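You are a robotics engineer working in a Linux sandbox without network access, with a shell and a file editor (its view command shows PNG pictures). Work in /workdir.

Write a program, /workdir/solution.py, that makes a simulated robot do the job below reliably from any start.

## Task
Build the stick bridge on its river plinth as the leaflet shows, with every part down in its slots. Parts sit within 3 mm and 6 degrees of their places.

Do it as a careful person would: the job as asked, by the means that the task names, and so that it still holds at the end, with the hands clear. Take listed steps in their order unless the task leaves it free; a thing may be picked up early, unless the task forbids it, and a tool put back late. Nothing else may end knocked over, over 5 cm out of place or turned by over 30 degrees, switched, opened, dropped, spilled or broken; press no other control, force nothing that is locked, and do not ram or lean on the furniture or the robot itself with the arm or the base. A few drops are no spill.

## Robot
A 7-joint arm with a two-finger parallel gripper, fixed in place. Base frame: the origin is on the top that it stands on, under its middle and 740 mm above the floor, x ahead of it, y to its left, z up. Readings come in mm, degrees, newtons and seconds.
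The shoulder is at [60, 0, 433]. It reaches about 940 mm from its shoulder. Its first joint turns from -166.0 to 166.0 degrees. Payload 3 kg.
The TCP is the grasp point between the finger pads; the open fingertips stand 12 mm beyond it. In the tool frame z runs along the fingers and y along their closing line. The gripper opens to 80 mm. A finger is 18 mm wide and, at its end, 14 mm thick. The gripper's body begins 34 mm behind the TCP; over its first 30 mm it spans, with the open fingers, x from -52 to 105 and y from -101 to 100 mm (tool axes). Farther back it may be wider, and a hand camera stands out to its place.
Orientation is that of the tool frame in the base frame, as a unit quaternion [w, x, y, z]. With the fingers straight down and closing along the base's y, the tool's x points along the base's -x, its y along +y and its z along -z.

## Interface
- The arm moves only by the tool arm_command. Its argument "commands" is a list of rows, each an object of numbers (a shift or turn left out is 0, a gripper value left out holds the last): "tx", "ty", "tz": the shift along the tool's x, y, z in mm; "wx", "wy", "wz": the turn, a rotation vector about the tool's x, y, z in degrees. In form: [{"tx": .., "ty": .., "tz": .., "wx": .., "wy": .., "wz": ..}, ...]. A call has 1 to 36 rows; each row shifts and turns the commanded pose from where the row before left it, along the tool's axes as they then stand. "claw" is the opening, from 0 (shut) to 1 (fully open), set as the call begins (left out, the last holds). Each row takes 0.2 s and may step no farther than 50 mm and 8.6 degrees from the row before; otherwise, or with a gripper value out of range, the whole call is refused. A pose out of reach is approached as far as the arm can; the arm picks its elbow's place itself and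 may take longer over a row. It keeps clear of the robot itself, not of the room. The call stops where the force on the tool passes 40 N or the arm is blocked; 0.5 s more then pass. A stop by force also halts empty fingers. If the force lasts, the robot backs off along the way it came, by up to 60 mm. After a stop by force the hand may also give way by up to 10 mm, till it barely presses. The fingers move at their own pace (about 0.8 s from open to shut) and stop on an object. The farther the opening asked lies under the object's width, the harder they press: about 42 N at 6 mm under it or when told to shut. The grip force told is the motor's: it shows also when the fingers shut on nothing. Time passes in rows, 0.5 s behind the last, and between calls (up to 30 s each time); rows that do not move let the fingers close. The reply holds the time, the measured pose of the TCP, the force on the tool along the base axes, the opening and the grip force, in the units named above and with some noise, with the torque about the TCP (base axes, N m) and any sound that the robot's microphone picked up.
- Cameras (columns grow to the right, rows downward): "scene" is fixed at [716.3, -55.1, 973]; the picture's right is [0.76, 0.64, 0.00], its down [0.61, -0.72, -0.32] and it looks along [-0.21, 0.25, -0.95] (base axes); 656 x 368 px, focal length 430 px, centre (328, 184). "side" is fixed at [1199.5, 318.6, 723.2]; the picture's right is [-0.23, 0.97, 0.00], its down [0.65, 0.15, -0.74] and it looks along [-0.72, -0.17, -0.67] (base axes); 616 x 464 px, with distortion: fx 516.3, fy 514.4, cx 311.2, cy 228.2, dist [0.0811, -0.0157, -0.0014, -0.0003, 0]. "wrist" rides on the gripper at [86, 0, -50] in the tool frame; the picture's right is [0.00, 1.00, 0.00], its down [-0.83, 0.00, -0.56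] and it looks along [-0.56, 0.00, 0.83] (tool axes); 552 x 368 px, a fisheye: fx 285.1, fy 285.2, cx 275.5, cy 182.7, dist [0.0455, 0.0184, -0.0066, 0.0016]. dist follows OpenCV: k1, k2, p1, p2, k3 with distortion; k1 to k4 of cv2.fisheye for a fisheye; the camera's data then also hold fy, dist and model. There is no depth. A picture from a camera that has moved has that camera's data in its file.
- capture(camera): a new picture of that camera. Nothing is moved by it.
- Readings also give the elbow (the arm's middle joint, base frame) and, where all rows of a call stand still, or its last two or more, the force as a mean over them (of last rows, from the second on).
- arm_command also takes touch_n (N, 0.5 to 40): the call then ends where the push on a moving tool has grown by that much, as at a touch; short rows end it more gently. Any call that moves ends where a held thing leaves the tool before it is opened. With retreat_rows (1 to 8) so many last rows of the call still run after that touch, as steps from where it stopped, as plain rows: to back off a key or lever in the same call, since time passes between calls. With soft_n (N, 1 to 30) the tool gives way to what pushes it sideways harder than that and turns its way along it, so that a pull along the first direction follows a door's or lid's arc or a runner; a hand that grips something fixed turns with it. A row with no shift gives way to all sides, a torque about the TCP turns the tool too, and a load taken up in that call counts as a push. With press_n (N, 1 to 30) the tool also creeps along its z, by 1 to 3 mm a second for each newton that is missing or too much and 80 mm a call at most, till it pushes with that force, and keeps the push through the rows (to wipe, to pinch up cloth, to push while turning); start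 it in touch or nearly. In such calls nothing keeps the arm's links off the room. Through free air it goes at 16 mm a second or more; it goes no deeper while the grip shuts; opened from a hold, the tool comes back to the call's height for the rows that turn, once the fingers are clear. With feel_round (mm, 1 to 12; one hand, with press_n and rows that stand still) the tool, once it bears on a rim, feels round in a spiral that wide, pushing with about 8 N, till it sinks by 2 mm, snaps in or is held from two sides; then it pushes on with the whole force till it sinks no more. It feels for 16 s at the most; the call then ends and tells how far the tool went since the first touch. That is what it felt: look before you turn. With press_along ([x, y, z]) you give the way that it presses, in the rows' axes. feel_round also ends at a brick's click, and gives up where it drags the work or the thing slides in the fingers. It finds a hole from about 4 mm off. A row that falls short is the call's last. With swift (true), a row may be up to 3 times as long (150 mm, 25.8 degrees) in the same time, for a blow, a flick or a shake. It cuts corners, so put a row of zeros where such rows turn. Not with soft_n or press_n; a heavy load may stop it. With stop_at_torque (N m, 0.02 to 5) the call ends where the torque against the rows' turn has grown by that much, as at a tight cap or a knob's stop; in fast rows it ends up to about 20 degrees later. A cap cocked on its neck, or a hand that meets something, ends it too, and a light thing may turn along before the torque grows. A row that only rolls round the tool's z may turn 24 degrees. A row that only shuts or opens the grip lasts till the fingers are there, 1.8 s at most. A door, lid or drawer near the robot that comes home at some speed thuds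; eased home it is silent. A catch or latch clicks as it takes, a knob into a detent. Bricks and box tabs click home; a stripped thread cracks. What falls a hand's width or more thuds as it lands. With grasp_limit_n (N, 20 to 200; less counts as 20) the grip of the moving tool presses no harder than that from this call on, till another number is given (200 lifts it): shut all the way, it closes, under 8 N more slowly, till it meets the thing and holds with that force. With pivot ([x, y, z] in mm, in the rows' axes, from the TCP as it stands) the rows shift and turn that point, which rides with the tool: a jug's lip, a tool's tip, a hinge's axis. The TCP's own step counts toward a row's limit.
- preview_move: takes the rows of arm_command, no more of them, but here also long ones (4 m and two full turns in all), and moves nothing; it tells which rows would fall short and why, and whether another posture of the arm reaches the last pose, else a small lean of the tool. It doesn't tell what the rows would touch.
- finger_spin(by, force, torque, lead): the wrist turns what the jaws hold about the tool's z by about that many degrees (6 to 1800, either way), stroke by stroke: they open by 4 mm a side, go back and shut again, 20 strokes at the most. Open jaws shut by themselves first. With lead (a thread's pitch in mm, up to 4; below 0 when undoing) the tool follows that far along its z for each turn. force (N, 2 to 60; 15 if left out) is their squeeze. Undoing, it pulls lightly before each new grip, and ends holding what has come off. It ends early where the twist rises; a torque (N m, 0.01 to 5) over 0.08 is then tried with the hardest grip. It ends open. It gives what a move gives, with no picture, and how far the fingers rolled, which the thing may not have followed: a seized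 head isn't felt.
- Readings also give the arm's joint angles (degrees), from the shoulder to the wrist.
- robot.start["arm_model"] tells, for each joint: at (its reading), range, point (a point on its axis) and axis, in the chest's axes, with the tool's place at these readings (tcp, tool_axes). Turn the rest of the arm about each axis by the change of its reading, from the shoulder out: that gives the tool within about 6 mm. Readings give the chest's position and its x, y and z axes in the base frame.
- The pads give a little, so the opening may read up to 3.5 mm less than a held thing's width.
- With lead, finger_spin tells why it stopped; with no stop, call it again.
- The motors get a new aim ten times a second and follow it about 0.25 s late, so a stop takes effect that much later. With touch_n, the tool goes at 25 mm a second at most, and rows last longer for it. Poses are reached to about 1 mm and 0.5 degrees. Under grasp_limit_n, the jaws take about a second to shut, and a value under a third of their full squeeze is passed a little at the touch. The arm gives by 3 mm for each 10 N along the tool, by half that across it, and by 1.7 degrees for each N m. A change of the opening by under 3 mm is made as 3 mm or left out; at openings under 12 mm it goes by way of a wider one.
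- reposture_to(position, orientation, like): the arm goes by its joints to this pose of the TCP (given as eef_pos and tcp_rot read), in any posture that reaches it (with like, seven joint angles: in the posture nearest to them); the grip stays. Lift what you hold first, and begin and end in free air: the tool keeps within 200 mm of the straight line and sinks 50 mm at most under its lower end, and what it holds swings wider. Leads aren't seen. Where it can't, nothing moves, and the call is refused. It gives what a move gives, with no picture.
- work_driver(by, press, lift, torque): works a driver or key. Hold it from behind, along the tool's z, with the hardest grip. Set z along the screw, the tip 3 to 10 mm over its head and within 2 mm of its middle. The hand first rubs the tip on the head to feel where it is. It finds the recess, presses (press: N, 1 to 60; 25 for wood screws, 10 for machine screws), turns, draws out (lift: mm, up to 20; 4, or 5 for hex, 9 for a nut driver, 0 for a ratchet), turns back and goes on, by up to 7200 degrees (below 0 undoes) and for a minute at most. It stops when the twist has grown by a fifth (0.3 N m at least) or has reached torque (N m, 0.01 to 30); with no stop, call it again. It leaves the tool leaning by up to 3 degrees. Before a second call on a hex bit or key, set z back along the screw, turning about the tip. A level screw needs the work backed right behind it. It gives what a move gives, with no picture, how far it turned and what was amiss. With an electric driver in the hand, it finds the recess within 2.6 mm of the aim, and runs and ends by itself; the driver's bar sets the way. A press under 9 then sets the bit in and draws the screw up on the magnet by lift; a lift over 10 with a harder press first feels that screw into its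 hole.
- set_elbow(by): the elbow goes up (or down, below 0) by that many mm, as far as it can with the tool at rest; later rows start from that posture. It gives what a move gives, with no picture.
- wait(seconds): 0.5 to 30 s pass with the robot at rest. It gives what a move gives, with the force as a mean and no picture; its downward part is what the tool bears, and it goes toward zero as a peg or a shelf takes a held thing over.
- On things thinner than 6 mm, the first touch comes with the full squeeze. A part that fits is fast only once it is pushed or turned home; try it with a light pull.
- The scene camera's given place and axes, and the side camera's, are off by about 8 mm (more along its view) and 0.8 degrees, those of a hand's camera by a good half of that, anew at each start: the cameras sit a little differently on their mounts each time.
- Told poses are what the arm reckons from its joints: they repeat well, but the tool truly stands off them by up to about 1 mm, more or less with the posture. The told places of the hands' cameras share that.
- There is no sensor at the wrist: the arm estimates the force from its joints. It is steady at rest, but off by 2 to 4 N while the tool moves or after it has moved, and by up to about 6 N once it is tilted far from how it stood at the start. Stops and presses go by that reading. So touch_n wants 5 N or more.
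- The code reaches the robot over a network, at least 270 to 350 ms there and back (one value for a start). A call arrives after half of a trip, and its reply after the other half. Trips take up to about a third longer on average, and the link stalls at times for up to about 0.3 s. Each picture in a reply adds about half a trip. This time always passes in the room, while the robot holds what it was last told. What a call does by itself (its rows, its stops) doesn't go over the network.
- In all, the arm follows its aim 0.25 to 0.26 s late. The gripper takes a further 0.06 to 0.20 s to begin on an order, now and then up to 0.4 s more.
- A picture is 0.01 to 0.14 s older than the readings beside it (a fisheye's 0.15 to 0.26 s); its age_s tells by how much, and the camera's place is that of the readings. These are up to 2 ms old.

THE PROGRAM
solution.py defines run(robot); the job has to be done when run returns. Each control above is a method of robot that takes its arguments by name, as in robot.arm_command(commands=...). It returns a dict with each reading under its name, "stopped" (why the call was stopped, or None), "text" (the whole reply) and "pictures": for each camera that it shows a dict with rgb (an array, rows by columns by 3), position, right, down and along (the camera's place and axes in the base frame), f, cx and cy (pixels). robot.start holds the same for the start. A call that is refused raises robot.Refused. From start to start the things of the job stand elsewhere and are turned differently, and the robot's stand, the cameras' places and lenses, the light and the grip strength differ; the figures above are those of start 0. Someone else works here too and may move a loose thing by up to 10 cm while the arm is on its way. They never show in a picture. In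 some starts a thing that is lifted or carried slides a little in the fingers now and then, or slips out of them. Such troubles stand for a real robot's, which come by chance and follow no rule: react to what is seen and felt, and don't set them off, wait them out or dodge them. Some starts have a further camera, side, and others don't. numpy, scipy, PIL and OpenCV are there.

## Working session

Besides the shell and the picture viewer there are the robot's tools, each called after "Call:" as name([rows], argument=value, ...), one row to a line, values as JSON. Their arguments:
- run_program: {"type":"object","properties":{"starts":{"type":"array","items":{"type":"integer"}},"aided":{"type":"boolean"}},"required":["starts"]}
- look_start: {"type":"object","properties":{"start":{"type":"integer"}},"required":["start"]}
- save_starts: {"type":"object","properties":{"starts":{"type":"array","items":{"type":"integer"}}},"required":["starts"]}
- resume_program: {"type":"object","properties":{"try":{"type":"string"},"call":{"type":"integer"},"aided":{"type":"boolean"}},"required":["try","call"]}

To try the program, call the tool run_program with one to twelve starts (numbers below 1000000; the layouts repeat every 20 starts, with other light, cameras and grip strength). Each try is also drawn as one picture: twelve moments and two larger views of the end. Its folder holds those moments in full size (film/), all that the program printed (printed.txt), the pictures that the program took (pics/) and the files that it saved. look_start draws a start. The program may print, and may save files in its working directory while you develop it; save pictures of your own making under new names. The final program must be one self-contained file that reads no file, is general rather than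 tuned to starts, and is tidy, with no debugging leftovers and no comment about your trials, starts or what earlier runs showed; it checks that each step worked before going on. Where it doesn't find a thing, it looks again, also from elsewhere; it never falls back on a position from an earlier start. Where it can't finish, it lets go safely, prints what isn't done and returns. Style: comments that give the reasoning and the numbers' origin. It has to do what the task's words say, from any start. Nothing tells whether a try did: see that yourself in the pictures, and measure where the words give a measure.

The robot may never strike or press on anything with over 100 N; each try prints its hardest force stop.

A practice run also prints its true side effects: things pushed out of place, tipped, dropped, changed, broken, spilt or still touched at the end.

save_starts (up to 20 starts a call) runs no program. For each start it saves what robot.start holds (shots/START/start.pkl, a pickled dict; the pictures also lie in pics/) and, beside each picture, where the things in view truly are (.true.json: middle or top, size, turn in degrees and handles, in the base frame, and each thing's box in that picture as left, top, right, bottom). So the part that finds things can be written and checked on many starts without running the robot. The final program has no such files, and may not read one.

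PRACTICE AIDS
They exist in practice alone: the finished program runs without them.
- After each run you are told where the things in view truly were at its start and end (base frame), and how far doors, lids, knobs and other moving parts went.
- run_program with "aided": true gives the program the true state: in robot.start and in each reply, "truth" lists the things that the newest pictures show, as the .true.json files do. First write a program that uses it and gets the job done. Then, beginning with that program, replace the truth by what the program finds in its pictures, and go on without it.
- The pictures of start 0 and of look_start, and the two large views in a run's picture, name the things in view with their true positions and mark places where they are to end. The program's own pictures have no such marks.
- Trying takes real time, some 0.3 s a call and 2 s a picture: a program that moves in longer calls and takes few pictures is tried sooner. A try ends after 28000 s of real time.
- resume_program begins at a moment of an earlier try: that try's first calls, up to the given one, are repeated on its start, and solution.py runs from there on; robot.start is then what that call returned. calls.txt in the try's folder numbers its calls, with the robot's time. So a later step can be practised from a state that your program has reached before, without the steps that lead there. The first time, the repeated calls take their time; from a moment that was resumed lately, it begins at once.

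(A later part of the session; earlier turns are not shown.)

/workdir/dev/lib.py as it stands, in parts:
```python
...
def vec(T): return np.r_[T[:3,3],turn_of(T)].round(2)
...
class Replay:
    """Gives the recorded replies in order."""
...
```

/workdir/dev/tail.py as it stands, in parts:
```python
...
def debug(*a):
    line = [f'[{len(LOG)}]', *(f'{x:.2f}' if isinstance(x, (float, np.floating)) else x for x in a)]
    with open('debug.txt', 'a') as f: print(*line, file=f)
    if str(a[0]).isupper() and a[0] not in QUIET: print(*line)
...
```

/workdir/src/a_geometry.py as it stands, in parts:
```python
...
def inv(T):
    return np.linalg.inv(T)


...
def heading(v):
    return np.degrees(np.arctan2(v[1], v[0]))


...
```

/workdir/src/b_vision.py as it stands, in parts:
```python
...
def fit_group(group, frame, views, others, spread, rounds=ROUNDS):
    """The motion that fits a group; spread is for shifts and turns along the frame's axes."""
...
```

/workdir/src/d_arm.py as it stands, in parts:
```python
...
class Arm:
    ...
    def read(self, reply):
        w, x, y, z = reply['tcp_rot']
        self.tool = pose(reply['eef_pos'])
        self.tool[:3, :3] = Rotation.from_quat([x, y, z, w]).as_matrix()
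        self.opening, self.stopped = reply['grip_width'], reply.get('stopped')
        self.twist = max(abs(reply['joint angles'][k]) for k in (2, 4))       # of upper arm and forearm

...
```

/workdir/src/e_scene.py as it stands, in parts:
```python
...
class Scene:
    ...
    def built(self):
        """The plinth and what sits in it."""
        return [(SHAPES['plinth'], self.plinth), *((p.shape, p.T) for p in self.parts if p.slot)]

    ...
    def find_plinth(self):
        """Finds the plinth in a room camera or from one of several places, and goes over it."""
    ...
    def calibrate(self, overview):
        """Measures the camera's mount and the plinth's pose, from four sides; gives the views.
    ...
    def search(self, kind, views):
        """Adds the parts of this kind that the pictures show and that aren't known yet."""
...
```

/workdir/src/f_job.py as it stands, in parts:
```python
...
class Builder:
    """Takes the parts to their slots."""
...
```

Call:
run_program(starts=[420,421,423,427,429,431,432,434,435,436,438,439])

```text
start 420: the program ran to its end; ended at 508 s after 269 calls; force stops 0; side effects: none; picture: runs/040_start420/film.png
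truly, at the start (base frame, mm): bridge pier middle [489.0, 77.0, 39.0], turned 135.0 degrees; bridge pier middle [573.0, 162.0, 39.0], turned 135.0 degrees; bridge pier middle [658.0, 247.0, 39.0], turned 135.0 degrees; road deck middle [718.0, 325.0, 31.0], turned 135.0 degrees; road deck middle [617.0, 427.0, 31.0], turned 135.0 degrees; side truss middle [358.0, 74.0, 57.0], turned 135.0 degrees; side truss middle [312.0, 28.0, 57.0], turned 135.0 degrees; cross tie middle [766.0, 383.0, 26.0], turned 45.0 degrees; cross tie middle [674.0, 475.0, 26.0], turned 45.0 degrees; cross tie middle [755.0, 464.0, 26.0], turned 45.0 degrees; stick bridge leaflet middle [253.0, 444.0, 133.0], turned 42.0 degrees; river plinth middle [481.0, 254.0, 25.0], turned 45.0 degrees
truly, at the end (base frame, mm): bridge pier middle [402.0, 173.0, 43.0], turned -135.0 degrees; bridge pier middle [483.0, 254.0, 43.0], turned -135.0 degrees; bridge pier middle [563.0, 334.0, 43.0], turned -135.0 degrees; road deck middle [523.0, 294.0, 57.0], turned 45.0 degrees; road deck middle [443.0, 214.0, 57.0], turned 46.0 degrees; side truss middle [460.0, 277.0, 83.0], turned 45.0 degrees; side truss middle [506.0, 231.0, 83.0], turned -135.0 degrees; cross tie middle [443.0, 214.0, 114.0], turned 45.0 degrees; cross tie middle [483.0, 254.0, 114.0], turned 45.0 degrees; cross tie middle [523.0, 294.0, 114.0], turned 46.0 degrees; river plinth middle [482.0, 254.0, 25.0], turned 45.0 degrees; red craft board middle [513.0, 222.0, 18.0], turned 45.0 degrees; stick bridge leaflet middle [253.0, 444.0, 133.0], turned 42.0 degrees
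The bridge is built: all parts are down in their slots.
calls 269 pictures 61 previews 16 t [507.4] cpu 45

start 421: the program ran to its end; ended at 531 s after 262 calls; force stops 0; side effects: none; picture: runs/040_start421/film.png
truly, at the start (base frame, mm): bridge pier middle [466.0, 453.0, 39.0], turned -45.0 degrees; bridge pier middle [381.0, 368.0, 39.0], turned -45.0 degrees; bridge pier middle [296.0, 284.0, 39.0], turned -45.0 degrees; road deck middle [236.0, 205.0, 31.0], turned -45.0 degrees; road deck middle [338.0, 103.0, 31.0], turned -45.0 degrees; side truss middle [597.0, 457.0, 57.0], turned -45.0 degrees; side truss middle [643.0, 503.0, 57.0], turned -45.0 degrees; cross tie middle [189.0, 148.0, 26.0], turned -135.0 degrees; cross tie middle [281.0, 56.0, 26.0], turned -135.0 degrees; cross tie middle [199.0, 66.0, 26.0], turned -135.0 degrees; red craft board middle [441.0, 308.0, 18.0], turned -135.0 degrees; river plinth middle [473.0, 276.0, 25.0], turned -135.0 degrees
truly, at the end (base frame, mm): bridge pier middle [554.0, 358.0, 43.0], turned 45.0 degrees; bridge pier middle [474.0, 277.0, 43.0], turned 45.0 degrees; bridge pier middle [394.0, 196.0, 43.0], turned 45.0 degrees; road deck middle [434.0, 237.0, 57.0], turned 45.0 degrees; road deck middle [514.0, 317.0, 57.0], turned -135.0 degrees; side truss middle [497.0, 253.0, 83.0], turned -135.0 degrees; side truss middle [450.0, 300.0, 83.0], turned -135.0 degrees; cross tie middle [514.0, 317.0, 114.0], turned -135.0 degrees; cross tie middle [474.0, 277.0, 114.0], turned -135.0 degrees; cross tie middle [434.0, 237.0, 114.0], turned -134.0 degrees; river plinth middle [474.0, 277.0, 25.0], turned -135.0 degrees; red craft board middle [441.0, 308.0,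 18.0], turned -135.0 degrees; stick bridge leaflet middle [761.0, 169.0, 133.0], turned -132.0 degrees
The bridge is built: all parts are down in their slots.
calls 262 pictures 61 previews 16 t [530.8] cpu 44

start 423: the program ran to its end; ended at 629 s after 328 calls; force stops 0; side effects: none; picture: runs/040_start423/film.png
truly, at the start (base frame, mm): bridge pier middle [466.0, 453.0, 39.0], turned -45.0 degrees; bridge pier middle [381.0, 368.0, 39.0], turned -45.0 degrees; bridge pier middle [296.0, 284.0, 39.0], turned -45.0 degrees; road deck middle [236.0, 205.0, 31.0], turned -45.0 degrees; road deck middle [338.0, 103.0, 31.0], turned -45.0 degrees; side truss middle [597.0, 457.0, 57.0], turned -45.0 degrees; side truss middle [643.0, 503.0, 57.0], turned -45.0 degrees; cross tie middle [189.0, 148.0, 26.0], turned -135.0 degrees; cross tie middle [281.0, 56.0, 26.0], turned -135.0 degrees; cross tie middle [199.0, 66.0, 26.0], turned -135.0 degrees; stick bridge leaflet middle [727.0, 155.0, 133.0], turned -139.0 degrees; river plinth middle [473.0, 276.0, 25.0], turned -135.0 degrees
truly, at the end (base frame, mm): bridge pier middle [555.0, 357.0, 43.0], turned 45.0 degrees; bridge pier middle [474.0, 276.0, 43.0], turned 45.0 degrees; bridge pier middle [393.0, 195.0, 43.0], turned 45.0 degrees; road deck middle [433.0, 235.0, 57.0], turned 45.0 degrees; road deck middle [514.0, 315.0, 57.0], turned 45.0 degrees; side truss middle [497.0, 252.0, 83.0], turned -135.0 degrees; side truss middle [450.0, 299.0, 83.0], turned -135.0 degrees; cross tie middle [514.0, 315.0, 114.0], turned -135.0 degrees; cross tie middle [473.0, 275.0, 114.0], turned -135.0 degrees; cross tie middle [433.0, 235.0, 114.0], turned -135.0 degrees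; river plinth middle [473.0, 276.0, 25.0], turned -135.0 degrees; red craft board middle [441.0, 308.0, 18.0], turned -135.0 degrees; stick bridge leaflet middle [727.0, 155.0, 133.0], turned -139.0 degrees
Once more: the pier at (501, 405, 100) slipped out of the fingers
Once more: the pier at (296, 284, 66) slipped out of the fingers
The bridge is built: all parts are down in their slots.
calls 328 pictures 75 previews 30 t [629.2] cpu 68

start 427: the program ran to its end; ended at 571 s after 297 calls; force stops 0; side effects: none; picture: runs/040_start427/film.png
truly, at the start (base frame, mm): bridge pier middle [466.0, 453.0, 39.0], turned -45.0 degrees; bridge pier middle [381.0, 368.0, 39.0], turned -45.0 degrees; bridge pier middle [296.0, 283.0, 39.0], turned -45.0 degrees; road deck middle [236.0, 205.0, 31.0], turned -45.0 degrees; road deck middle [338.0, 103.0, 31.0], turned -45.0 degrees; side truss middle [597.0, 457.0, 57.0], turned -45.0 degrees; side truss middle [643.0, 503.0, 57.0], turned -45.0 degrees; cross tie middle [189.0, 148.0, 26.0], turned -135.0 degrees; cross tie middle [281.0, 56.0, 26.0], turned -135.0 degrees; cross tie middle [199.0, 66.0, 26.0], turned -135.0 degrees; stick bridge leaflet middle [734.0, 180.0, 133.0], turned -139.0 degrees; river plinth middle [473.0, 276.0, 25.0], turned -135.0 degrees
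truly, at the end (base frame, mm): bridge pier middle [554.0, 357.0, 43.0], turned 45.0 degrees; bridge pier middle [474.0, 277.0, 43.0], turned 45.0 degrees; bridge pier middle [393.0, 196.0, 43.0], turned 45.0 degrees; road deck middle [433.0, 237.0, 57.0], turned 45.0 degrees; road deck middle [514.0, 317.0, 57.0], turned -135.0 degrees; side truss middle [497.0, 254.0, 83.0], turned -135.0 degrees; side truss middle [451.0, 300.0, 83.0], turned -135.0 degrees; cross tie middle [515.0, 317.0, 114.0], turned -135.0 degrees; cross tie middle [474.0, 277.0, 114.0], turned -134.0 degrees; cross tie middle [434.0, 236.0, 114.0], turned -135.0 degrees; river plinth middle [473.0, 276.0, 25.0], turned -135.0 degrees; red craft board middle [441.0, 308.0, 18.0], turned -135.0 degrees; stick bridge leaflet middle [734.0, 180.0, 133.0], turned -139.0 degrees
Once more: moved: pier at (466, 454, 19)
The bridge is built: all parts are down in their slots.
calls 297 pictures 66 previews 21 t [571.0] cpu 57

start 429: the program ran to its end; ended at 1167 s after 581 calls; force stops 0; side effects: none; picture: runs/040_start429/film.png
truly, at the start (base frame, mm): bridge pier middle [391.0, 300.0, 39.0], turned 180.0 degrees; bridge pier middle [391.0, 420.0, 39.0], turned 180.0 degrees; bridge pier middle [391.0, 540.0, 39.0], turned 180.0 degrees; road deck middle [378.0, 638.0, 31.0], turned 180.0 degrees; road deck middle [234.0, 638.0, 31.0], turned 180.0 degrees; side truss middle [301.0, 205.0, 57.0], turned 180.0 degrees; side truss middle [301.0, 140.0, 57.0], turned 180.0 degrees; cross tie middle [371.0, 712.0, 26.0], turned 90.0 degrees; cross tie middle [241.0, 712.0, 26.0], turned 90.0 degrees; cross tie middle [306.0, 762.0, 26.0], turned 90.0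 degrees; stick bridge leaflet middle [-5.0, 470.0, 133.0], turned 83.0 degrees; river plinth middle [261.0, 420.0, 25.0], turned 90.0 degrees; red craft board middle [306.0, 420.0, 18.0], turned 90.0 degrees
truly, at the end (base frame, mm): bridge pier middle [261.0, 534.0, 43.0], turned -90.0 degrees; bridge pier middle [260.0, 306.0, 43.0], turned -90.0 degrees; bridge pier middle [260.0, 420.0, 43.0], turned -90.0 degrees; road deck middle [260.0, 363.0, 57.0], turned 90.0 degrees; road deck middle [261.0, 478.0, 57.0], turned -90.0 degrees; side truss middle [227.0, 420.0, 83.0], turned -90.0 degrees; side truss middle [293.0, 420.0, 83.0], turned -90.0 degrees; cross tie middle [261.0, 363.0, 114.0], turned 91.0 degrees; cross tie middle [261.0, 420.0, 114.0], turned 90.0 degrees; cross tie middle [260.0, 477.0, 114.0], turned 90.0 degrees; river plinth middle [261.0, 420.0, 25.0], turned 90.0 degrees; red craft board middle [306.0, 420.0, 18.0], turned 90.0 degrees; stick bridge leaflet middle [-5.0, 470.0, 133.0], turned 83.0 degrees
Once more: the pier at (261, 306, 99) slipped out of the fingers
[51] RELAY [-34.     9.12  46.4  100.84 100.84 -41.77] [-125.93 -128.42    3.39   12.01   20.89  118.57]
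Once more: the pier at (292, 303, 98) slipped out of the fingers
[108] RELAY [ 33.    -4.    20.     0.   127.28 127.28] [-130.01 -142.32   10.62  -87.75   23.47  -23.55]
[174] RELAY [  33.     -6.89   20.     29.58 -110.4  -110.4 ] [  17.29 -179.99   41.76  -23.52  -87.8   -23.52]
Once more: the deck at (233, 637, 71) slipped out of the fingers
[272] RELAY [   0.    0.   15. -180.    0.    0.] [   0.   -170.     -0.26    0.06   -0.03 -150.  ]
Once more: the deck at (335, 521, 98) slipped out of the fingers
[310] RELAY [-45.    -0.    -8.98   0.    40.     0.  ] [ 121.95 -121.52   54.63   90.75   52.34  -90.69]
[345] UNSEATED deck at (57, 0, 34) of the plinth [-0.92  1.07 -2.64 -1.46 -5.63 -1.82] 3.35 0.44
Once more: the deck at (57, 0, 34) of the plinth is not down in its slots
Once more: moved: deck at (262, 478, 51)
Once more: the truss at (300, 225, 102) slipped out of the fingers
The bridge is built: all parts are down in their slots.
calls 581 pictures 127 previews 80 t [1166.5] cpu 174

start 431: the program ran to its end; ended at 706 s after 379 calls; force stops 0; side effects: none; picture: runs/040_start431/film.png
truly, at the start (base frame, mm): bridge pier middle [441.0, 300.0, 39.0], turned 180.0 degrees; bridge pier middle [441.0, 420.0, 39.0], turned 180.0 degrees; bridge pier middle [441.0, 540.0, 39.0], turned 180.0 degrees; road deck middle [428.0, 638.0, 31.0], turned 180.0 degrees; road deck middle [284.0, 638.0, 31.0], turned 180.0 degrees; side truss middle [351.0, 205.0, 57.0], turned 180.0 degrees; side truss middle [351.0, 140.0, 57.0], turned 180.0 degrees; cross tie middle [421.0, 712.0, 26.0], turned 90.0 degrees; cross tie middle [291.0, 712.0, 26.0], turned 90.0 degrees; cross tie middle [356.0, 762.0, 26.0], turned 90.0 degrees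; river plinth middle [311.0, 420.0, 25.0], turned 90.0 degrees; red craft board middle [356.0, 420.0, 18.0], turned 90.0 degrees; stick bridge leaflet middle [33.0, 508.0, 133.0], turned 91.0 degrees
truly, at the end (base frame, mm): bridge pier middle [312.0, 306.0, 43.0], turned -90.0 degrees; bridge pier middle [311.0, 420.0, 43.0], turned -90.0 degrees; bridge pier middle [311.0, 534.0, 43.0], turned -90.0 degrees; road deck middle [311.0, 476.0, 57.0], turned 90.0 degrees; road deck middle [311.0, 362.0, 57.0], turned 90.0 degrees; side truss middle [278.0, 419.0, 83.0], turned -90.0 degrees; side truss middle [344.0, 419.0, 83.0], turned -90.0 degrees; cross tie middle [311.0, 362.0, 114.0], turned 90.0 degrees; cross tie middle [311.0, 419.0, 114.0], turned 90.0 degrees; cross tie middle [311.0, 476.0, 114.0], turned 90.0 degrees; river plinth middle [312.0, 420.0, 25.0], turned 90.0 degrees; red craft board middle [356.0, 420.0, 18.0], turned 90.0 degrees; stick bridge leaflet middle [33.0, 508.0, 133.0], turned 91.0 degrees
Once more: the pier at (355, 419, 89) slipped out of the fingers
Once more: the deck at (284, 638, 71) slipped out of the fingers
Once more: the deck at (428, 637, 71) slipped out of the fingers
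The bridge is built: all parts are down in their slots.
calls 379 pictures 89 previews 43 t [705.5] cpu 81

start 432: the program ran to its end; ended at 557 s after 291 calls; force stops 0; side effects: none; picture: runs/040_start432/film.png
truly, at the start (base frame, mm): bridge pier middle [441.0, 300.0, 39.0], turned 180.0 degrees; bridge pier middle [441.0, 420.0, 39.0], turned 180.0 degrees; bridge pier middle [441.0, 540.0, 39.0], turned 180.0 degrees; road deck middle [428.0, 638.0, 31.0], turned 180.0 degrees; road deck middle [284.0, 638.0, 31.0], turned 180.0 degrees; side truss middle [351.0, 205.0, 57.0], turned 180.0 degrees; side truss middle [351.0, 140.0, 57.0], turned 180.0 degrees; cross tie middle [421.0, 712.0, 26.0], turned 90.0 degrees; cross tie middle [291.0, 712.0, 26.0], turned 90.0 degrees; cross tie middle [356.0, 762.0, 26.0], turned 90.0 degrees; river plinth middle [311.0, 420.0, 25.0], turned 90.0 degrees; red craft board middle [356.0, 420.0, 18.0], turned 90.0 degrees; stick bridge leaflet middle [15.0, 483.0, 133.0], turned 102.0 degrees
truly, at the end (base frame, mm): bridge pier middle [311.0, 306.0, 43.0], turned -90.0 degrees; bridge pier middle [312.0, 420.0, 43.0], turned -90.0 degrees; bridge pier middle [312.0, 534.0, 43.0], turned -90.0 degrees; road deck middle [312.0, 478.0, 57.0], turned 90.0 degrees; road deck middle [311.0, 363.0, 57.0], turned 90.0 degrees; side truss middle [279.0, 420.0, 83.0], turned -90.0 degrees; side truss middle [345.0, 420.0, 83.0], turned -90.0 degrees; cross tie middle [311.0, 363.0, 114.0], turned 90.0 degrees; cross tie middle [312.0, 420.0, 114.0], turned 90.0 degrees; cross tie middle [312.0, 477.0, 114.0], turned 89.0 degrees; river plinth middle [312.0, 420.0, 25.0], turned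 90.0 degrees; red craft board middle [356.0, 420.0, 18.0], turned 90.0 degrees; stick bridge leaflet middle [15.0, 483.0, 133.0], turned 102.0 degrees
Once more: moved: pier at (441, 419, 19)
The bridge is built: all parts are down in their slots.
calls 291 pictures 70 previews 25 t [557.2] cpu 56

start 434: the program ran to its end; ended at 494 s after 266 calls; force stops 0; side effects: none; picture: runs/040_start434/film.png
truly, at the start (base frame, mm): bridge pier middle [400.0, -241.0, 39.0], turned 90.0 degrees; bridge pier middle [520.0, -241.0, 39.0], turned 90.0 degrees; bridge pier middle [640.0, -241.0, 39.0], turned 90.0 degrees; road deck middle [738.0, -228.0, 31.0], turned 90.0 degrees; road deck middle [738.0, -84.0, 31.0], turned 90.0 degrees; side truss middle [305.0, -151.0, 57.0], turned 90.0 degrees; side truss middle [240.0, -151.0, 57.0], turned 90.0 degrees; cross tie middle [812.0, -221.0, 26.0], turned 0.0 degrees; cross tie middle [812.0, -91.0, 26.0], turned 0.0 degrees; cross tie middle [862.0, -156.0, 26.0], turned 0.0 degrees; red craft board middle [520.0, -156.0, 18.0], turned 0.0 degrees; river plinth middle [520.0, -111.0, 25.0], turned 0.0 degrees
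truly, at the end (base frame, mm): bridge pier middle [406.0, -112.0, 43.0], turned -180.0 degrees; bridge pier middle [520.0, -112.0, 43.0], turned -180.0 degrees; bridge pier middle [635.0, -112.0, 43.0], turned 180.0 degrees; road deck middle [578.0, -112.0, 57.0], turned 0.0 degrees; road deck middle [463.0, -112.0, 57.0], turned 0.0 degrees; side truss middle [520.0, -79.0, 83.0], turned 0.0 degrees; side truss middle [520.0, -145.0, 83.0], turned 180.0 degrees; cross tie middle [464.0, -112.0, 114.0], turned 0.0 degrees; cross tie middle [520.0, -112.0, 114.0], turned 0.0 degrees; cross tie middle [577.0, -112.0, 114.0], turned 0.0 degrees; river plinth middle [520.0, -112.0, 25.0], turned 0.0 degrees; red craft board middle [520.0, -156.0, 18.0], turned 0.0 degrees; stick bridge leaflet middle [484.0, 159.0, 133.0], turned -7.0 degrees
The bridge is built: all parts are down in their slots.
calls 266 pictures 61 previews 16 t [493.8] cpu 43

start 435: the program ran to its end; ended at 1377 s after 807 calls; force stops 0; side effects: none; picture: runs/040_start435/film.png
truly, at the start (base frame, mm): bridge pier middle [650.0, 291.0, 39.0], turned -90.0 degrees; bridge pier middle [530.0, 291.0, 39.0], turned -90.0 degrees; bridge pier middle [410.0, 291.0, 39.0], turned -90.0 degrees; road deck middle [312.0, 278.0, 31.0], turned -90.0 degrees; road deck middle [312.0, 134.0, 31.0], turned -90.0 degrees; side truss middle [745.0, 201.0, 57.0], turned -90.0 degrees; side truss middle [810.0, 201.0, 57.0], turned -90.0 degrees; cross tie middle [238.0, 271.0, 26.0], turned 180.0 degrees; cross tie middle [238.0, 141.0, 26.0], turned -180.0 degrees; cross tie middle [188.0, 206.0, 26.0], turned 180.0 degrees
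truly, at the end (base frame, mm): bridge pier middle [645.0, 162.0, 43.0], turned 0.0 degrees; bridge pier middle [531.0, 162.0, 43.0], turned 1.0 degrees; bridge pier middle [417.0, 161.0, 43.0], turned 0.0 degrees; road deck middle [587.0, 162.0, 57.0], turned -180.0 degrees; road deck middle [474.0, 161.0, 57.0], turned -179.0 degrees; side truss middle [530.0, 129.0, 83.0], turned -180.0 degrees; side truss middle [530.0, 195.0, 83.0], turned -180.0 degrees; cross tie middle [530.0, 162.0, 114.0], turned -179.0 degrees; cross tie middle [587.0, 162.0, 114.0], turned 1.0 degrees; cross tie middle [473.0, 161.0, 114.0], turned -179.0 degrees; river plinth middle [531.0, 162.0, 25.0], turned -180.0 degrees; red craft board middle [530.0, 206.0, 18.0], turned -180.0 degrees; stick bridge leaflet middle [576.0, -114.0, 133.0], turned 168.0 degrees
Once more: the pier at (529, 177, 88) slipped out of the fingers
[173] AGAIN deck at (585, 164, 63) 8.93 9.40
[182] AGAIN deck at (586, 165, 63) 9.03 9.15
[188] AGAIN deck at (586, 163, 63) 8.71 9.19
[197] AGAIN deck at (586, 166, 63) 8.85 9.12
[206] AGAIN deck at (584, 165, 63) 9.12 9.26
[215] AGAIN deck at (588, 165, 63) 8.97 9.23
Once more: the deck doesn't go in
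[260] AGAIN deck at (585, 165, 63) 8.79 9.10
[269] AGAIN deck at (585, 165, 63) 8.98 9.14
[275] AGAIN deck at (586, 163, 63) 8.73 9.09
[282] AGAIN deck at (585, 166, 63) 9.18 9.53
[290] AGAIN deck at (583, 164, 63) 9.11 9.40
[299] AGAIN deck at (587, 164, 63) 8.82 9.19
Once more: the deck doesn't go in
[341] AGAIN deck at (585, 165, 63) 9.06 9.38
[350] AGAIN deck at (586, 165, 63) 9.21 9.40
[359] AGAIN deck at (586, 165, 63) 9.20 9.31
[367] AGAIN deck at (585, 167, 63) 9.29 9.50
[381] UNSEATED deck at (-57, 0, 34) of the plinth [-1.76 -1.28  2.57 -9.37  0.8   1.09] 7.49 0.65
Once more: the deck at (-57, 0, 34) of the plinth is not down in its slots
[421] UNSEATED deck at (-57, 0, 34) of the plinth [ -0.17  -3.47   5.89 -11.06  -0.63   0.51] 11.24 0.73
Once more: the deck at (-57, 0, 34) of the plinth is not down in its slots
[453] AGAIN deck at (586, 164, 62) 8.45 9.02
[467] UNSEATED deck at (-57, 0, 34) of the plinth [ -0.12  -1.82   6.06 -11.46  -0.92   1.51] 11.76 0.72
Once more: the deck at (-57, 0, 34) of the plinth is not down in its slots
[499] AGAIN deck at (586, 165, 63) 8.99 9.44
[506] AGAIN deck at (585, 164, 63) 9.20 9.59
[515] AGAIN deck at (585, 165, 63) 8.87 9.27
[524] AGAIN deck at (585, 168, 63) 9.48 9.75
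[531] AGAIN deck at (583, 165, 63) 9.12 9.33
[545] UNSEATED deck at (-57, 0, 34) of the plinth [ -1.35  -2.66   5.32 -11.09  -0.4   -0.45] 10.55 0.74
Once more: the deck at (-57, 0, 34) of the plinth is not down in its slots
[581] UNSEATED deck at (-57, 0, 34) of the plinth [ -2.05  -0.92   2.1  -12.28   1.34   1.32] 8.81 0.67
Once more: the deck at (-57, 0, 34) of the plinth is not down in its slots
[611] AGAIN deck at (586, 165, 63) 8.68 9.33
[620] AGAIN deck at (585, 165, 63) 8.59 9.46
[700] AGAIN truss at (529, 194, 63) 9.19 10.77
The bridge is built: all parts are down in their slots.
calls 807 pictures 188 previews 68 t [1376.6] cpu 97

start 436: the program ran to its end; ended at 555 s after 293 calls; force stops 0; side effects: none; picture: runs/040_start436/film.png
truly, at the start (base frame, mm): bridge pier middle [391.0, 300.0, 39.0], turned 180.0 degrees; bridge pier middle [391.0, 420.0, 39.0], turned 180.0 degrees; bridge pier middle [391.0, 540.0, 39.0], turned 180.0 degrees; road deck middle [378.0, 638.0, 31.0], turned 180.0 degrees; road deck middle [234.0, 638.0, 31.0], turned 180.0 degrees; side truss middle [301.0, 205.0, 57.0], turned 180.0 degrees; side truss middle [301.0, 140.0, 57.0], turned 180.0 degrees; cross tie middle [371.0, 712.0, 26.0], turned 90.0 degrees; cross tie middle [241.0, 712.0, 26.0], turned 90.0 degrees; cross tie middle [306.0, 762.0, 26.0], turned 90.0 degrees; red craft board middle [306.0, 420.0, 18.0], turned 90.0 degrees; river plinth middle [261.0, 420.0, 25.0], turned 90.0 degrees
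truly, at the end (base frame, mm): bridge pier middle [262.0, 307.0, 43.0], turned -90.0 degrees; bridge pier middle [262.0, 420.0, 43.0], turned -90.0 degrees; bridge pier middle [262.0, 535.0, 43.0], turned -90.0 degrees; road deck middle [262.0, 478.0, 57.0], turned 90.0 degrees; road deck middle [262.0, 363.0, 57.0], turned 90.0 degrees; side truss middle [229.0, 421.0, 83.0], turned -90.0 degrees; side truss middle [295.0, 421.0, 83.0], turned -90.0 degrees; cross tie middle [262.0, 364.0, 114.0], turned 90.0 degrees; cross tie middle [262.0, 421.0, 114.0], turned 90.0 degrees; cross tie middle [262.0, 478.0, 114.0], turned 90.0 degrees; river plinth middle [262.0, 420.0, 25.0], turned 90.0 degrees; red craft board middle [306.0, 420.0, 18.0], turned 90.0 degrees; stick bridge leaflet middle [12.0, 445.0, 133.0], turned 86.0 degrees
Once more: the pier at (262, 306, 98) slipped out of the fingers
The bridge is built: all parts are down in their slots.
calls 293 pictures 66 previews 21 t [554.4] cpu 58

start 438: the program ran to its end; ended at 488 s after 269 calls; force stops 0; side effects: none; picture: runs/040_start438/film.png
truly, at the start (base frame, mm): bridge pier middle [400.0, -241.0, 39.0], turned 90.0 degrees; bridge pier middle [520.0, -241.0, 39.0], turned 90.0 degrees; bridge pier middle [640.0, -241.0, 39.0], turned 90.0 degrees; road deck middle [738.0, -228.0, 31.0], turned 90.0 degrees; road deck middle [738.0, -84.0, 31.0], turned 90.0 degrees; side truss middle [305.0, -151.0, 57.0], turned 90.0 degrees; side truss middle [240.0, -151.0, 57.0], turned 90.0 degrees; cross tie middle [812.0, -221.0, 26.0], turned 0.0 degrees; cross tie middle [812.0, -91.0, 26.0], turned 0.0 degrees; cross tie middle [862.0, -156.0, 26.0], turned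 0.0 degrees; stick bridge leaflet middle [506.0, 165.0, 133.0], turned 15.0 degrees; river plinth middle [520.0, -111.0, 25.0], turned 0.0 degrees; red craft board middle [520.0, -156.0, 18.0], turned 0.0 degrees
truly, at the end (base frame, mm): bridge pier middle [406.0, -112.0, 43.0], turned -180.0 degrees; bridge pier middle [520.0, -111.0, 43.0], turned -180.0 degrees; bridge pier middle [634.0, -111.0, 43.0], turned -180.0 degrees; road deck middle [578.0, -111.0, 57.0], turned 0.0 degrees; road deck middle [463.0, -112.0, 57.0], turned 0.0 degrees; side truss middle [521.0, -78.0, 83.0], turned 0.0 degrees; side truss middle [521.0, -144.0, 83.0], turned -180.0 degrees; cross tie middle [464.0, -112.0, 114.0], turned 0.0 degrees; cross tie middle [521.0, -112.0, 114.0], turned 0.0 degrees; cross tie middle [578.0, -111.0, 114.0], turned 0.0 degrees; river plinth middle [520.0, -112.0, 25.0], turned 0.0 degrees; red craft board middle [520.0, -156.0, 18.0], turned 0.0 degrees; stick bridge leaflet middle [506.0, 165.0, 133.0], turned 15.0 degrees
The bridge is built: all parts are down in their slots.
calls 269 pictures 61 previews 16 t [487.7] cpu 43

start 439: the program ran to its end; ended at 512 s after 278 calls; force stops 0; side effects: none; picture: runs/040_start439/film.png
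truly, at the start (base frame, mm): bridge pier middle [489.0, 77.0, 39.0], turned 135.0 degrees; bridge pier middle [573.0, 162.0, 39.0], turned 135.0 degrees; bridge pier middle [658.0, 247.0, 39.0], turned 135.0 degrees; road deck middle [718.0, 325.0, 31.0], turned 135.0 degrees; road deck middle [617.0, 427.0, 31.0], turned 135.0 degrees; side truss middle [358.0, 74.0, 57.0], turned 135.0 degrees; side truss middle [312.0, 28.0, 57.0], turned 135.0 degrees; cross tie middle [766.0, 383.0, 26.0], turned 45.0 degrees; cross tie middle [674.0, 475.0, 26.0], turned 45.0 degrees; cross tie middle [755.0, 464.0, 26.0], turned 45.0 degrees; river plinth middle [481.0, 254.0, 25.0], turned 45.0 degrees; red craft board middle [513.0, 222.0, 18.0], turned 45.0 degrees; stick bridge leaflet middle [327.0, 486.0, 133.0], turned 58.0 degrees
truly, at the end (base frame, mm): bridge pier middle [401.0, 174.0, 43.0], turned -135.0 degrees; bridge pier middle [482.0, 255.0, 43.0], turned -135.0 degrees; bridge pier middle [562.0, 335.0, 43.0], turned -135.0 degrees; road deck middle [523.0, 295.0, 57.0], turned 45.0 degrees; road deck middle [442.0, 214.0, 57.0], turned 45.0 degrees; side truss middle [459.0, 278.0, 83.0], turned 45.0 degrees; side truss middle [505.0, 232.0, 83.0], turned -135.0 degrees; cross tie middle [442.0, 215.0, 114.0], turned 44.0 degrees; cross tie middle [483.0, 255.0, 114.0], turned 45.0 degrees; cross tie middle [523.0, 296.0, 114.0], turned 45.0 degrees; river plinth middle [482.0, 254.0, 25.0], turned 45.0 degrees; red craft board middle [513.0, 222.0, 18.0], turned 45.0 degrees; stick bridge leaflet middle [327.0, 486.0, 133.0], turned 58.0 degrees
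The bridge is built: all parts are down in their slots.
calls 278 pictures 62 previews 16 t [512.1] cpu 45
```

```bash
cd /workdir; grep -vE "hunt|candidate|refreshed" runs/040_start435/debug.txt | cut -c1-130 | tr -s ' ' | awk -F'[][]' '$2<200' | grep -v "! arm" | grep -E "calibrated|TAKE|placed|level|retry|HUNT|inspected|^\[1[6-9]"
```

```text
[11] calibrated [ 0.86 1.67 -4.13 -0.39 0.82 -0.87 -4.61 -0.04 0.54 -0.04 -0.16 1.1 ] 0.80 (530, 160, 20) -178.62
[44] TAKE pier at (647, 292, 19) [ 33. 0. 40.55 -0. -170. -0. ] [ 0. -0. 0.]
[64] placed pier at (-114, 0, 4) of the plinth [ 0.67 0.25 -0.28 0.16 -0.27 -0.13] -0.05 0.82
[64] level [ 0.48 0.14 -0.03 0. -0. -0.11] 0.82
[67] TAKE pier at (527, 290, 18) [ 0. 0. 23.5 -180. 0. 0. ] [0. 0. 0.]
[76] retry the pier at (529, 177, 88) slipped out of the fingers
[89] HUNT pier [ -0.38 -40.13 8.57 1.07 0.17 -113.81] 0.48
[102] inspected pier at (-114, 0, 4) of the plinth [-0.11 0.15 -0.38 -0.01 -0.18 -0. ] 0.75
[105] TAKE pier at (529, 198, 28) [ 0. 0. 23.5 0. 180. 0. ] [0. 0. 0.]
[128] placed pier at (0, 0, 4) of the plinth [ 0.6 -0.29 -0.63 -0.1 -0.11 0.32] -0.53 0.82
[128] level [ 0.41 -0.22 -0.07 -0. -0. 0.34] 0.78
[131] TAKE pier at (405, 289, 18) [ 0. 0. 23.5 -180. 0. 0. ] [0. 0. 0.]
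[155] placed pier at (114, 0, 4) of the plinth [ 0.15 0.5 -0.58 0.14 -0.14 -0.12] -0.45 0.84
[155] level [ 0.17 0.39 -0.07 0. 0. -0.07] 0.83
[158] TAKE deck at (306, 273, 25) [ 0. 0. 7.5 -180. 0. 0. ] [0. 0. 0.]
[162] close look [-3.92 4.76 1.23 0.02 0.15 -0.43] 0.83
[165] gripped 49.80 [ 0.34 0.57 -0.1 0.24 -0.02 0.43]
[169] registered [-0.06 0.33 -0.31 0. 0.01 -0.02] 0.34
[169] in hand deck [ 0.87 -0.06 -0.27 -0.39 -0.19 -0.66] 0.77
[172] pushed to [-0.12 -0.32 -9.16 -0.44 -0.23 0.26]
[173] registered [-0.07 -0.69 -0.84 -0.01 0.02 0.03] 0.36
[173] in hand deck [ 0.05 0.04 0. 0.09 0.06 -0.06] 0.75
[173] seat [-0. -0.35 8.93] [ 0.15 -0.02 9.4 ]
[173] AGAIN deck at (585, 164, 63) 8.93 9.40
[175] registered [-0.25 0.02 0.15 -0. 0.02 0.03] 0.31
[175] in hand deck [-0.02 -0.03 0.01 -0.06 -0.04 0.05] 0.77
[181] pushed to [-0.59 0.4 -9.06 -0.07 0.02 -0.2 ]
[182] registered [-0.24 0.05 -0.59 0. 0.02 0.02] 0.35
[182] in hand deck [ 0.04 0.02 -0.03 0.06 0.02 -0.07] 0.76
[182] seat [0.4 0.19 9.03] [0.69 0.79 9.15]
[182] AGAIN deck at (586, 165, 63) 9.03 9.15
[184] registered [-0.17 -0.11 -0. -0. 0.02 0.01] 0.33
[184] in hand deck [-0.05 -0.03 0.03 -0.12 -0.03 0.03] 0.77
[187] pushed to [-0.48 0.18 -8.96 -0.47 0.01 -0.24]
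[188] registered [-0.59 -1.3 -0.18 -0.01 0.04 -0.04] 0.39
[188] in hand deck [-0.01 0.01 0.01 0.02 0.02 -0.02] 0.76
[188] seat [ 0.37 -1.33 8.71] [ 0.65 -0.67 9.19]
[188] AGAIN deck at (586, 163, 63) 8.71 9.19
[190] registered [-0.29 0.45 0.18 0. 0.02 -0.05] 0.31
[190] in hand deck [-0. 0.01 0.05 0.11 -0.03 -0.02] 0.79
[196] pushed to [-0.84 0.03 -8.91 -0.12 0. -0.05]
[197] registered [-0.36 -1.16 -0.07 0. 0.01 0.02] 0.36
[197] in hand deck [ 0.06 0. -0.08 -0.03 0.05 0.02] 0.78
[197] seat [0.71 1.32 8.85] [0.79 1.48 9.12]
[197] AGAIN deck at (586, 166, 63) 8.85 9.12
[199] registered [-0.49 -0.86 0.87 -0.01 0.03 -0.15] 0.37
[199] in hand deck [-0.08 0. 0.06 -0.02 -0.07 -0.01] 0.76
```

```bash
cd /workdir && grep -vE "hunt|refreshed" runs/040_start435/debug.txt | cut -c1-130 | tr -s ' ' | awk -F'[][]' '$2<160' | grep -v "! arm" | grep -vE "TAKE|level|gripped|seat" | cut -c1-100
```

```text
[11] calibrated [ 0.86 1.67 -4.13 -0.39 0.82 -0.87 -4.61 -0.04 0.54 -0.04 -0.16 1.1 ] 0.80 (530, 160
[21] candidate tie 0.95 [340.64 -44.13 0.63 0.16 -0.14 89.31] 0.56 0.95
[21] candidate tie 0.87 [ 289.35 -116.52 -0.43 0.13 0.1 89.95] 0.62 0.85
[21] candidate tie 0.84 [289.52 21.24 1.64 0.11 0.08 90.05] 0.58 0.94
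[21] candidate tie 0.56 [339.68 -86.89 -0.42 0.02 -0.04 89.01] 0.37 0.15
[21] candidate tie 0.54 [343.02 -45.11 -0.3 -0.01 0.01 86.39] 0.52 0.04
[21] candidate tie 0.50 [289.2 -58.98 -0.52 0.06 0.02 89.8 ] 0.34 0.40
[21] candidate deck 0.97 [217.94 27.25 7.75 -0.18 0.09 88.88] 0.41 1.00
[21] candidate deck 0.95 [ 220.96 -118.17 6.64 0.03 -0.3 90.45] 0.45 0.97
[21] candidate pier 0.76 [ 0.04 -129.91 -1.15 -0.15 -0.14 -0.06] 0.52 0.97
[21] candidate pier 0.76 [-120.19 -128.81 -0.46 -0.1 0.1 -0.67] 0.46 0.97
[21] candidate pier 0.72 [ 120.65 -130.37 -1.31 -0.09 -0.19 0.11] 0.49 0.98
[21] candidate truss 0.88 [-214.53 -40.83 9.18 -0.44 -0.02 90.19] 0.42 0.93
[21] candidate truss 0.74 [-279.74 -40.65 8.57 -0.14 -0.41 89.92] 0.40 0.94
[41] candidate tie 0.44 [ 293.25 -116.78 -0.37 0. 0.01 90.1 ] 0.47 0.87
[41] parts tie at (188, 196, 19) tie at (241, 132, 20) deck at (313, 128, 27) deck at (306, 273, 25)
[46] close look [-2.9 -0.37 -0.57 0. 0.06 0.81] 0.89
[53] registered [-0.62 -2.06 -1.4 -0.08 -0.04 0.06] 0.93
[53] in hand pier [ 0.26 -0.02 0.84 -0.27 -0.36 -1.61] 0.89
[58] pushed to [-0.27 -0.04 -0.06 -0.17 -0.27 -0.07]
[59] registered [-0.91 -2.04 -1.67 -0.06 -0.04 0.07] 0.86
[59] in hand pier [-0.03 -0.06 -0.04 -0. -0.25 0.08] 0.88
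[64] registered [-0.72 -2.43 -1.48 -0.1 -0.05 0.04] 0.94
[64] registered [-1.07 -2.46 -0.9 -0.12 0.04 0.01] 0.87
[64] placed pier at (-114, 0, 4) of the plinth [ 0.67 0.25 -0.28 0.16 -0.27 -0.13] -0.05 0.82
[71] close look [-1.47 -0.71 0.05 -0. 0.23 0.16] 0.87
[76] retry the pier at (529, 177, 88) slipped out of the fingers
[89] HUNT pier [ -0.38 -40.13 8.57 1.07 0.17 -113.81] 0.48
[102] registered [ 1.42 3.3 -0.97 0.15 -0.09 0.16] 0.78
[102] registered [-0.58 3.32 -0.9 0.19 0.07 0.03] 0.84
[102] registered [-0.93 1.52 -1.51 0.08 0.09 -0.07] 0.79
[102] registered [ 1.51 2.26 -0.9 0.12 -0.01 0.01] 0.87
[102] inspected pier at (-114, 0, 4) of the plinth [-0.11 0.15 -0.38 -0.01 -0.18 -0. ] 0.75
[107] close look [-1.22 -0.71 0.06 -0.06 -0.07 -1.92] 0.78
[114] registered [-0.03 1.83 -0.83 0.09 0.13 0.04] 0.89
[114] in hand pier [-0.02 0.07 -1.25 -0.14 -0.92 -1.23] 0.94
[116] registered [-0.36 2.09 -1.16 0.11 0.14 0.05] 0.88
[116] in hand pier [ 0.02 -0. -0.02 -0.01 -0.02 0.01] 0.93
[122] pushed to [-0.31 0.16 -0.16 0.06 -0.21 0.04]
[123] registered [-0.45 1.93 -0.76 0.05 0.16 0.03] 0.86
[123] in hand pier [ 0.15 -0. -0.23 -0.05 -0.24 0.01] 0.91
[128] registered [-0.26 2.13 -0.99 0.09 0.12 0.08] 0.85
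[128] registered [-0.76 2.69 -0.62 0.1 0.03 0.16] 0.84
[128] placed pier at (0, 0, 4) of the plinth [ 0.6 -0.29 -0.63 -0.1 -0.11 0.32] -0.53 0.82
[135] close look [-3.99 -1.69 0.32 -0. 0.08 -0.01] 0.82
[142] registered [-0.11 2.64 -1.11 0.07 0.05 0.05] 0.85
[142] in hand pier [ 0.49 0.04 -0.24 -0.04 -0.45 -1.51] 0.94
[144] registered [-0.06 2.51 -1.06 0.07 0.04 0.06] 0.85
[144] in hand pier [-0.02 -0. 0.02 0.05 0.07 0. ] 0.94
[149] pushed to [ 0.36 -0.24 -0.31 0.14 -0.12 0.01]
[150] registered [ 0.04 2.28 -0.92 0.03 0.05 0.12] 0.85
[150] in hand pier [ 0.27 -0. 0.17 0.02 0.45 0.03] 0.95
[155] registered [-0.27 2.46 -1.21 0.1 0.06 0.09] 0.83
[155] registered [-0.77 2.95 -0.83 0.13 0. 0.19] 0.81
[155] placed pier at (114, 0, 4) of the plinth [ 0.15 0.5 -0.58 0.14 -0.14 -0.12] -0.45 0.84
```

```bash
cd /workdir && python3 - <<'E'
import re,glob,collections,numpy as np
d=collections.defaultdict(list)
for f in sorted(glob.glob('runs/0[234]*/debug.txt')):
    m=re.search(r'calibrated \[([^\]]*)\] ([\d.]+) \(([^)]*)\) ([-\d.]+)',open(f).read())
    if m and int(f[5:8])>=25:
        h=float(m.group(4)); n=round(h/45)*45; p=tuple(round(int(v)/25) for v in m.group(3).split(',')[:1])
        d[n%360,p].append(round(h-n,2))
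for k,v in d.items(): print(k,v)
E
```

```text
(45, (19,)) [-0.07, 0.13, 0.23, 0.76, 0.16, -0.04, 0.32, 0.06, 0.22, 0.1, 0.25, -0.14, 0.05]
(225, (19,)) [0.5, 0.18, -0.34, 0.34, -0.27, -0.15, -0.02, 0.01, 0.16, -0.04, 0.22, 0.44, -0.17, 0.03, 0.01, 0.02, 0.14, -0.1]
(0, (21,)) [-0.08, 0.48, -0.01, -0.02, -0.31, -0.35, -0.12, -0.14]
(90, (10,)) [0.08, -0.04, 0.1, -0.12, 0.17]
(90, (12,)) [-0.72, -0.53, -0.1, -0.19, 0.24, 0.67, 0.24, 0.01, -0.32, -0.1]
(180, (21,)) [-0.19, -0.22, 1.38]
(90, (11,)) [0.13]
```

```bash
cd /workdir/dev && cat > t21.py <<'E'
from lib import *
import lib
for run in sys.argv[1:]:
    R=Replay(run); B=Builder(R); sc=B.scene
    ov=sc.find_plinth(); print(run,'overview',vec(sc.plinth))
    old=lib.locate; S=[]
    def loc(*a):
        r=old(*a); S.append(r); return r
    lib.locate=loc
    views=sc.calibrate(ov); lib.locate=old
    for (T,s),v in zip(S,views):
        m,sh=fit_group(sc.built(),sc.plinth,[v],[],(2,2,2,.5,.5,1))
        print('  sight',T[:3,3].round(1),round(heading(T[:3,0]),2),round(s,2),'after',vec(inv(sc.plinth)@m@sc.plinth),round(sh,2))
    v=views[-1]; m,sh=fit_group(sc.built(),sc.plinth,[v],[],(2,2,2,.5,.5,1)); print('  overview after',vec(inv(sc.plinth)@m@sc.plinth),round(sh,2))
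E
python3 t21.py 040_start435 036_start312 040_start434
```

```text
040_start435 overview [534.7  160.28  12.95  -0.13  -0.15   0.27]
calibrated [ 0.85526312  1.67079747 -4.12741011 -0.39128166  0.82358489 -0.86710864 -4.61478837 -0.04235087  0.54424163 -0.04271968 -0.15704106  1.10319337] 0.80 (530, 160, 20) -178.62
  sight [533.4 161.3  13.3] 0.23 0.96 after [-0.29  0.5  -1.28  0.1  -0.26  0.02] 0.96
  sight [530.4 165.3  14.3] 0.29 0.97 after [-0.   -0.14 -0.36  0.43 -0.11 -0.05] 0.97
  sight [530.  155.8  15.6] 0.3 0.98 after [ 0.55 -0.09  0.93 -0.32 -0.12 -0.04] 0.98
  sight [528.1 158.   15.3] 0.22 0.93 after [-0.05  0.5   0.47  0.21  0.09  0.03] 0.93
  overview after [ 1.96  0.44 -1.47  0.01 -0.42 -0.05] 0.99
036_start312 overview [309.21 426.24  21.62   0.29  -0.14  89.65]
calibrated [ 0.30721964 -1.53897993  2.13536881  0.68528901  0.78009108 -0.6491954  -5.24027039 -2.99290211 -0.24203739 -0.06696447  0.11371878  1.02048991] 0.81 (312, 421, 19) 90.67
  sight [310.7 424.3  21.8] 89.79 0.87 after [ 0.02 -0.26 -0.6  -0.34  0.21  0.09] 0.88
  sight [307.  419.1  21.2] 89.72 0.98 after [-0.08  0.2  -0.82 -0.2  -0.16 -0.12] 0.99
  sight [316.1 423.1  23.1] 90.03 0.98 after [-0.18  0.12  1.06  0.12  0.13  0.18] 0.98
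  sight [311.9 418.9  24.4] 90.01 0.92 after [ 0.6   1.28  1.86  0.2  -0.43  0.32] 0.92
  overview after [-1.19 -0.63 -0.72 -0.09  0.24 -0.15] 0.99
040_start434 overview [ 521.28 -117.14   17.76   -0.3    -0.24   -0.32]
calibrated [-0.48828387  3.59739797  0.56367712 -0.32701182  0.09540841 -0.04380372 -0.96717617  5.91876909 -0.3113347   0.05346665 -0.04768564  0.20570056] 0.89 (520, -111, 19) -0.12
  sight [ 520.4 -115.3   16.4] -0.25 0.88 after [ 0.16  0.28 -0.18 -0.14  0.01 -0.04] 0.87
  sight [ 525.  -112.2   17.9] -0.29 0.94 after [-0.18 -0.09 -0.11  0.08 -0.03 -0.1 ] 0.94
  sight [ 515.5 -111.3   18.3] -0.07 0.95 after [-0.02 -0.12  0.29  0.08  0.12  0.12] 0.95
  sight [ 520.6 -106.9   16.2] -0.15 0.87 after [0.09 0.29 0.06 0.11 0.01 0.06] 0.86
  overview after [ 0.87 -0.09  0.16 -0.01 -0.09 -0.13] 0.99
```

```bash
cd /workdir && python3 - <<'E'
import re,glob,collections,numpy as np
d=collections.defaultdict(list); reg=collections.defaultdict(list)
for f in sorted(glob.glob('runs/0[234]*/debug.txt')):
    if int(f[5:8])<25 or 'start312' in f: continue
    t=open(f).read()
    for blk in t.split('TAKE')[1:]:
        kind=blk.split()[0]
        s=re.findall(r'seat \[([^\]]*)\] \[([^\]]*)\]',blk)
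        m=re.search(r'(placed|UNSEATED)',blk)
        if s and m:
            h=float(s[-1][1].split()[2]); d[kind].append((round(h,1),m.group(1)[0]))
        if '435' not in f:
          for e,sh,k in re.findall(r'registered \[([^\]]*)\] ([\d.]+)\n\[\d+\] (?:  in hand|SLIDE) (\w+)',blk):
            reg[k].append((float(sh),np.hypot(*map(float,e.split()[:2]))))
for k,v in d.items(): print(k,len(v),'high or failed:',sorted(x for x in v if x[0]>3 or x[1]=='U'))
for k,v in reg.items(): v=np.array(v); print(k,'share pct',np.percentile(v[:,0],[0,2,10,50]).round(2),'err pct',np.percentile(v[:,1],[50,90,99,100]).round(2))
E
grep -vE "hunt|refreshed|! arm" runs/040_start429/debug.txt | awk -F'[][]' '$2>=320 && $2<385' | cut -c1-120 | tr -s ' '
```

```text
pier 171 high or failed: [(4.2, 'p'), (4.4, 'p'), (4.6, 'p'), (4.7, 'p'), (4.9, 'p'), (5.0, 'p'), (5.0, 'p'), (5.1, 'p'), (5.1, 'p'), (5.2, 'p'), (5.2, 'p'), (5.2, 'p'), (5.3, 'p'), (5.4, 'p'), (5.6, 'p')]
deck 119 high or failed: [(7.6, 'U'), (7.7, 'U'), (8.2, 'U'), (8.2, 'U'), (8.6, 'U'), (8.7, 'U')]
truss 107 high or failed: [(3.1, 'p'), (3.1, 'p'), (4.5, 'p'), (5.0, 'p'), (5.1, 'U')]
tie 150 high or failed: [(3.2, 'p'), (4.1, 'p'), (4.3, 'p'), (5.1, 'U')]
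pier share pct [0.74 0.78 0.81 0.87] err pct [0.49 1.05 1.74 2.  ]
deck share pct [0.65 0.68 0.73 0.81] err pct [0.72 1.32 2.26 2.39]
truss share pct [0.55 0.59 0.62 0.7 ] err pct [0.47 0.96 1.44 2.05]
tie share pct [0.29 0.53 0.61 0.65] err pct [0.47 0.91 1.76 2.28]
[323] TAKE deck at (382, 541, 74) [-27. 0. 10.39 173.87 -0. 46.59] [ 0. -0. -0.]
[326] close look [ 0.03 0.08 -6.62 -3.76 -0.01 -0.02] 0.90
[329] gripped 50.20 [ 0.14 -0.28 -0.48 -0.2 0.2 0.15]
[333] registered [-0.6 0.17 -0.2 0. 0. -0.12] 0.86
[333] SLIDE deck [-5.46 0.41 -4.95 0.03 -7.22 0.07] 0.91
[335] registered [-0.41 0.22 -0.3 0. -0.02 -0.07] 0.82
[335] in hand deck [-0.97 -0.28 1.32 -0.28 1.26 0.14] 0.91
[337] registered [-0.23 0.21 0.14 -0. -0.01 -0.05] 0.71
[337] in hand deck [ 0.01 0.05 -0. -0.05 -0.01 -0.02] 0.92
[339] pushed to [-1.85 0.14 0.86 0. -0.05 -0.34]
[340] registered [-0.43 0.62 -0.07 -0.01 -0.01 -0.1 ] 0.65
[340] SLIDE deck [-0.59 -0.02 -0.4 0.18 6.88 -0.02] 0.85
[340] seat [-0.17 -0.61 -5.86] [0.62 1.54 7.58]
[345] registered [-0.41 0.25 0.02 -0.03 -0.02 -0.07] 0.76
[345] registered [ 0.15 0.03 -0.16 0.01 0.06 -0.11] 0.68
[345] UNSEATED deck at (57, 0, 34) of the plinth [-0.92 1.07 -2.64 -1.46 -5.63 -1.82] 3.35 0.44
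[345] retry the deck at (57, 0, 34) of the plinth is not down in its slots
[358] registered [ 0.36 -0.02 -0.17 -0.04 0.03 -0.01] 0.69
[358] registered [-0.01 0.31 -0.31 -0.01 0.01 -0.23] 0.70
[358] registered [ 0.05 0.33 -0.26 -0.02 0.01 -0.03] 0.74
[358] registered [-0.12 0.54 -0.29 -0.01 -0.01 0.01] 0.63
[358] inspected pier at (114, 0, 4) of the plinth [ 0.12 0.23 -0.05 0.42 -0.05 -0.13] 0.69
[358] inspected deck at (-57, 0, 34) of the plinth [-0.08 0.13 0.14 0.06 0.85 0.21] 0.59
[361] TAKE deck at (262, 478, 51) [ 0. 0. 7.5 -180. 0. 0. ] [0. 0. 0.]
[363] close look [-1.27 0.63 0.05 -0.16 0.03 -1.58] 0.31
[363] retry moved: deck at (262, 478, 51)
[376] HUNT deck [46.88 -0.3 26.64 0.18 17.59 0.19] 0.61
```

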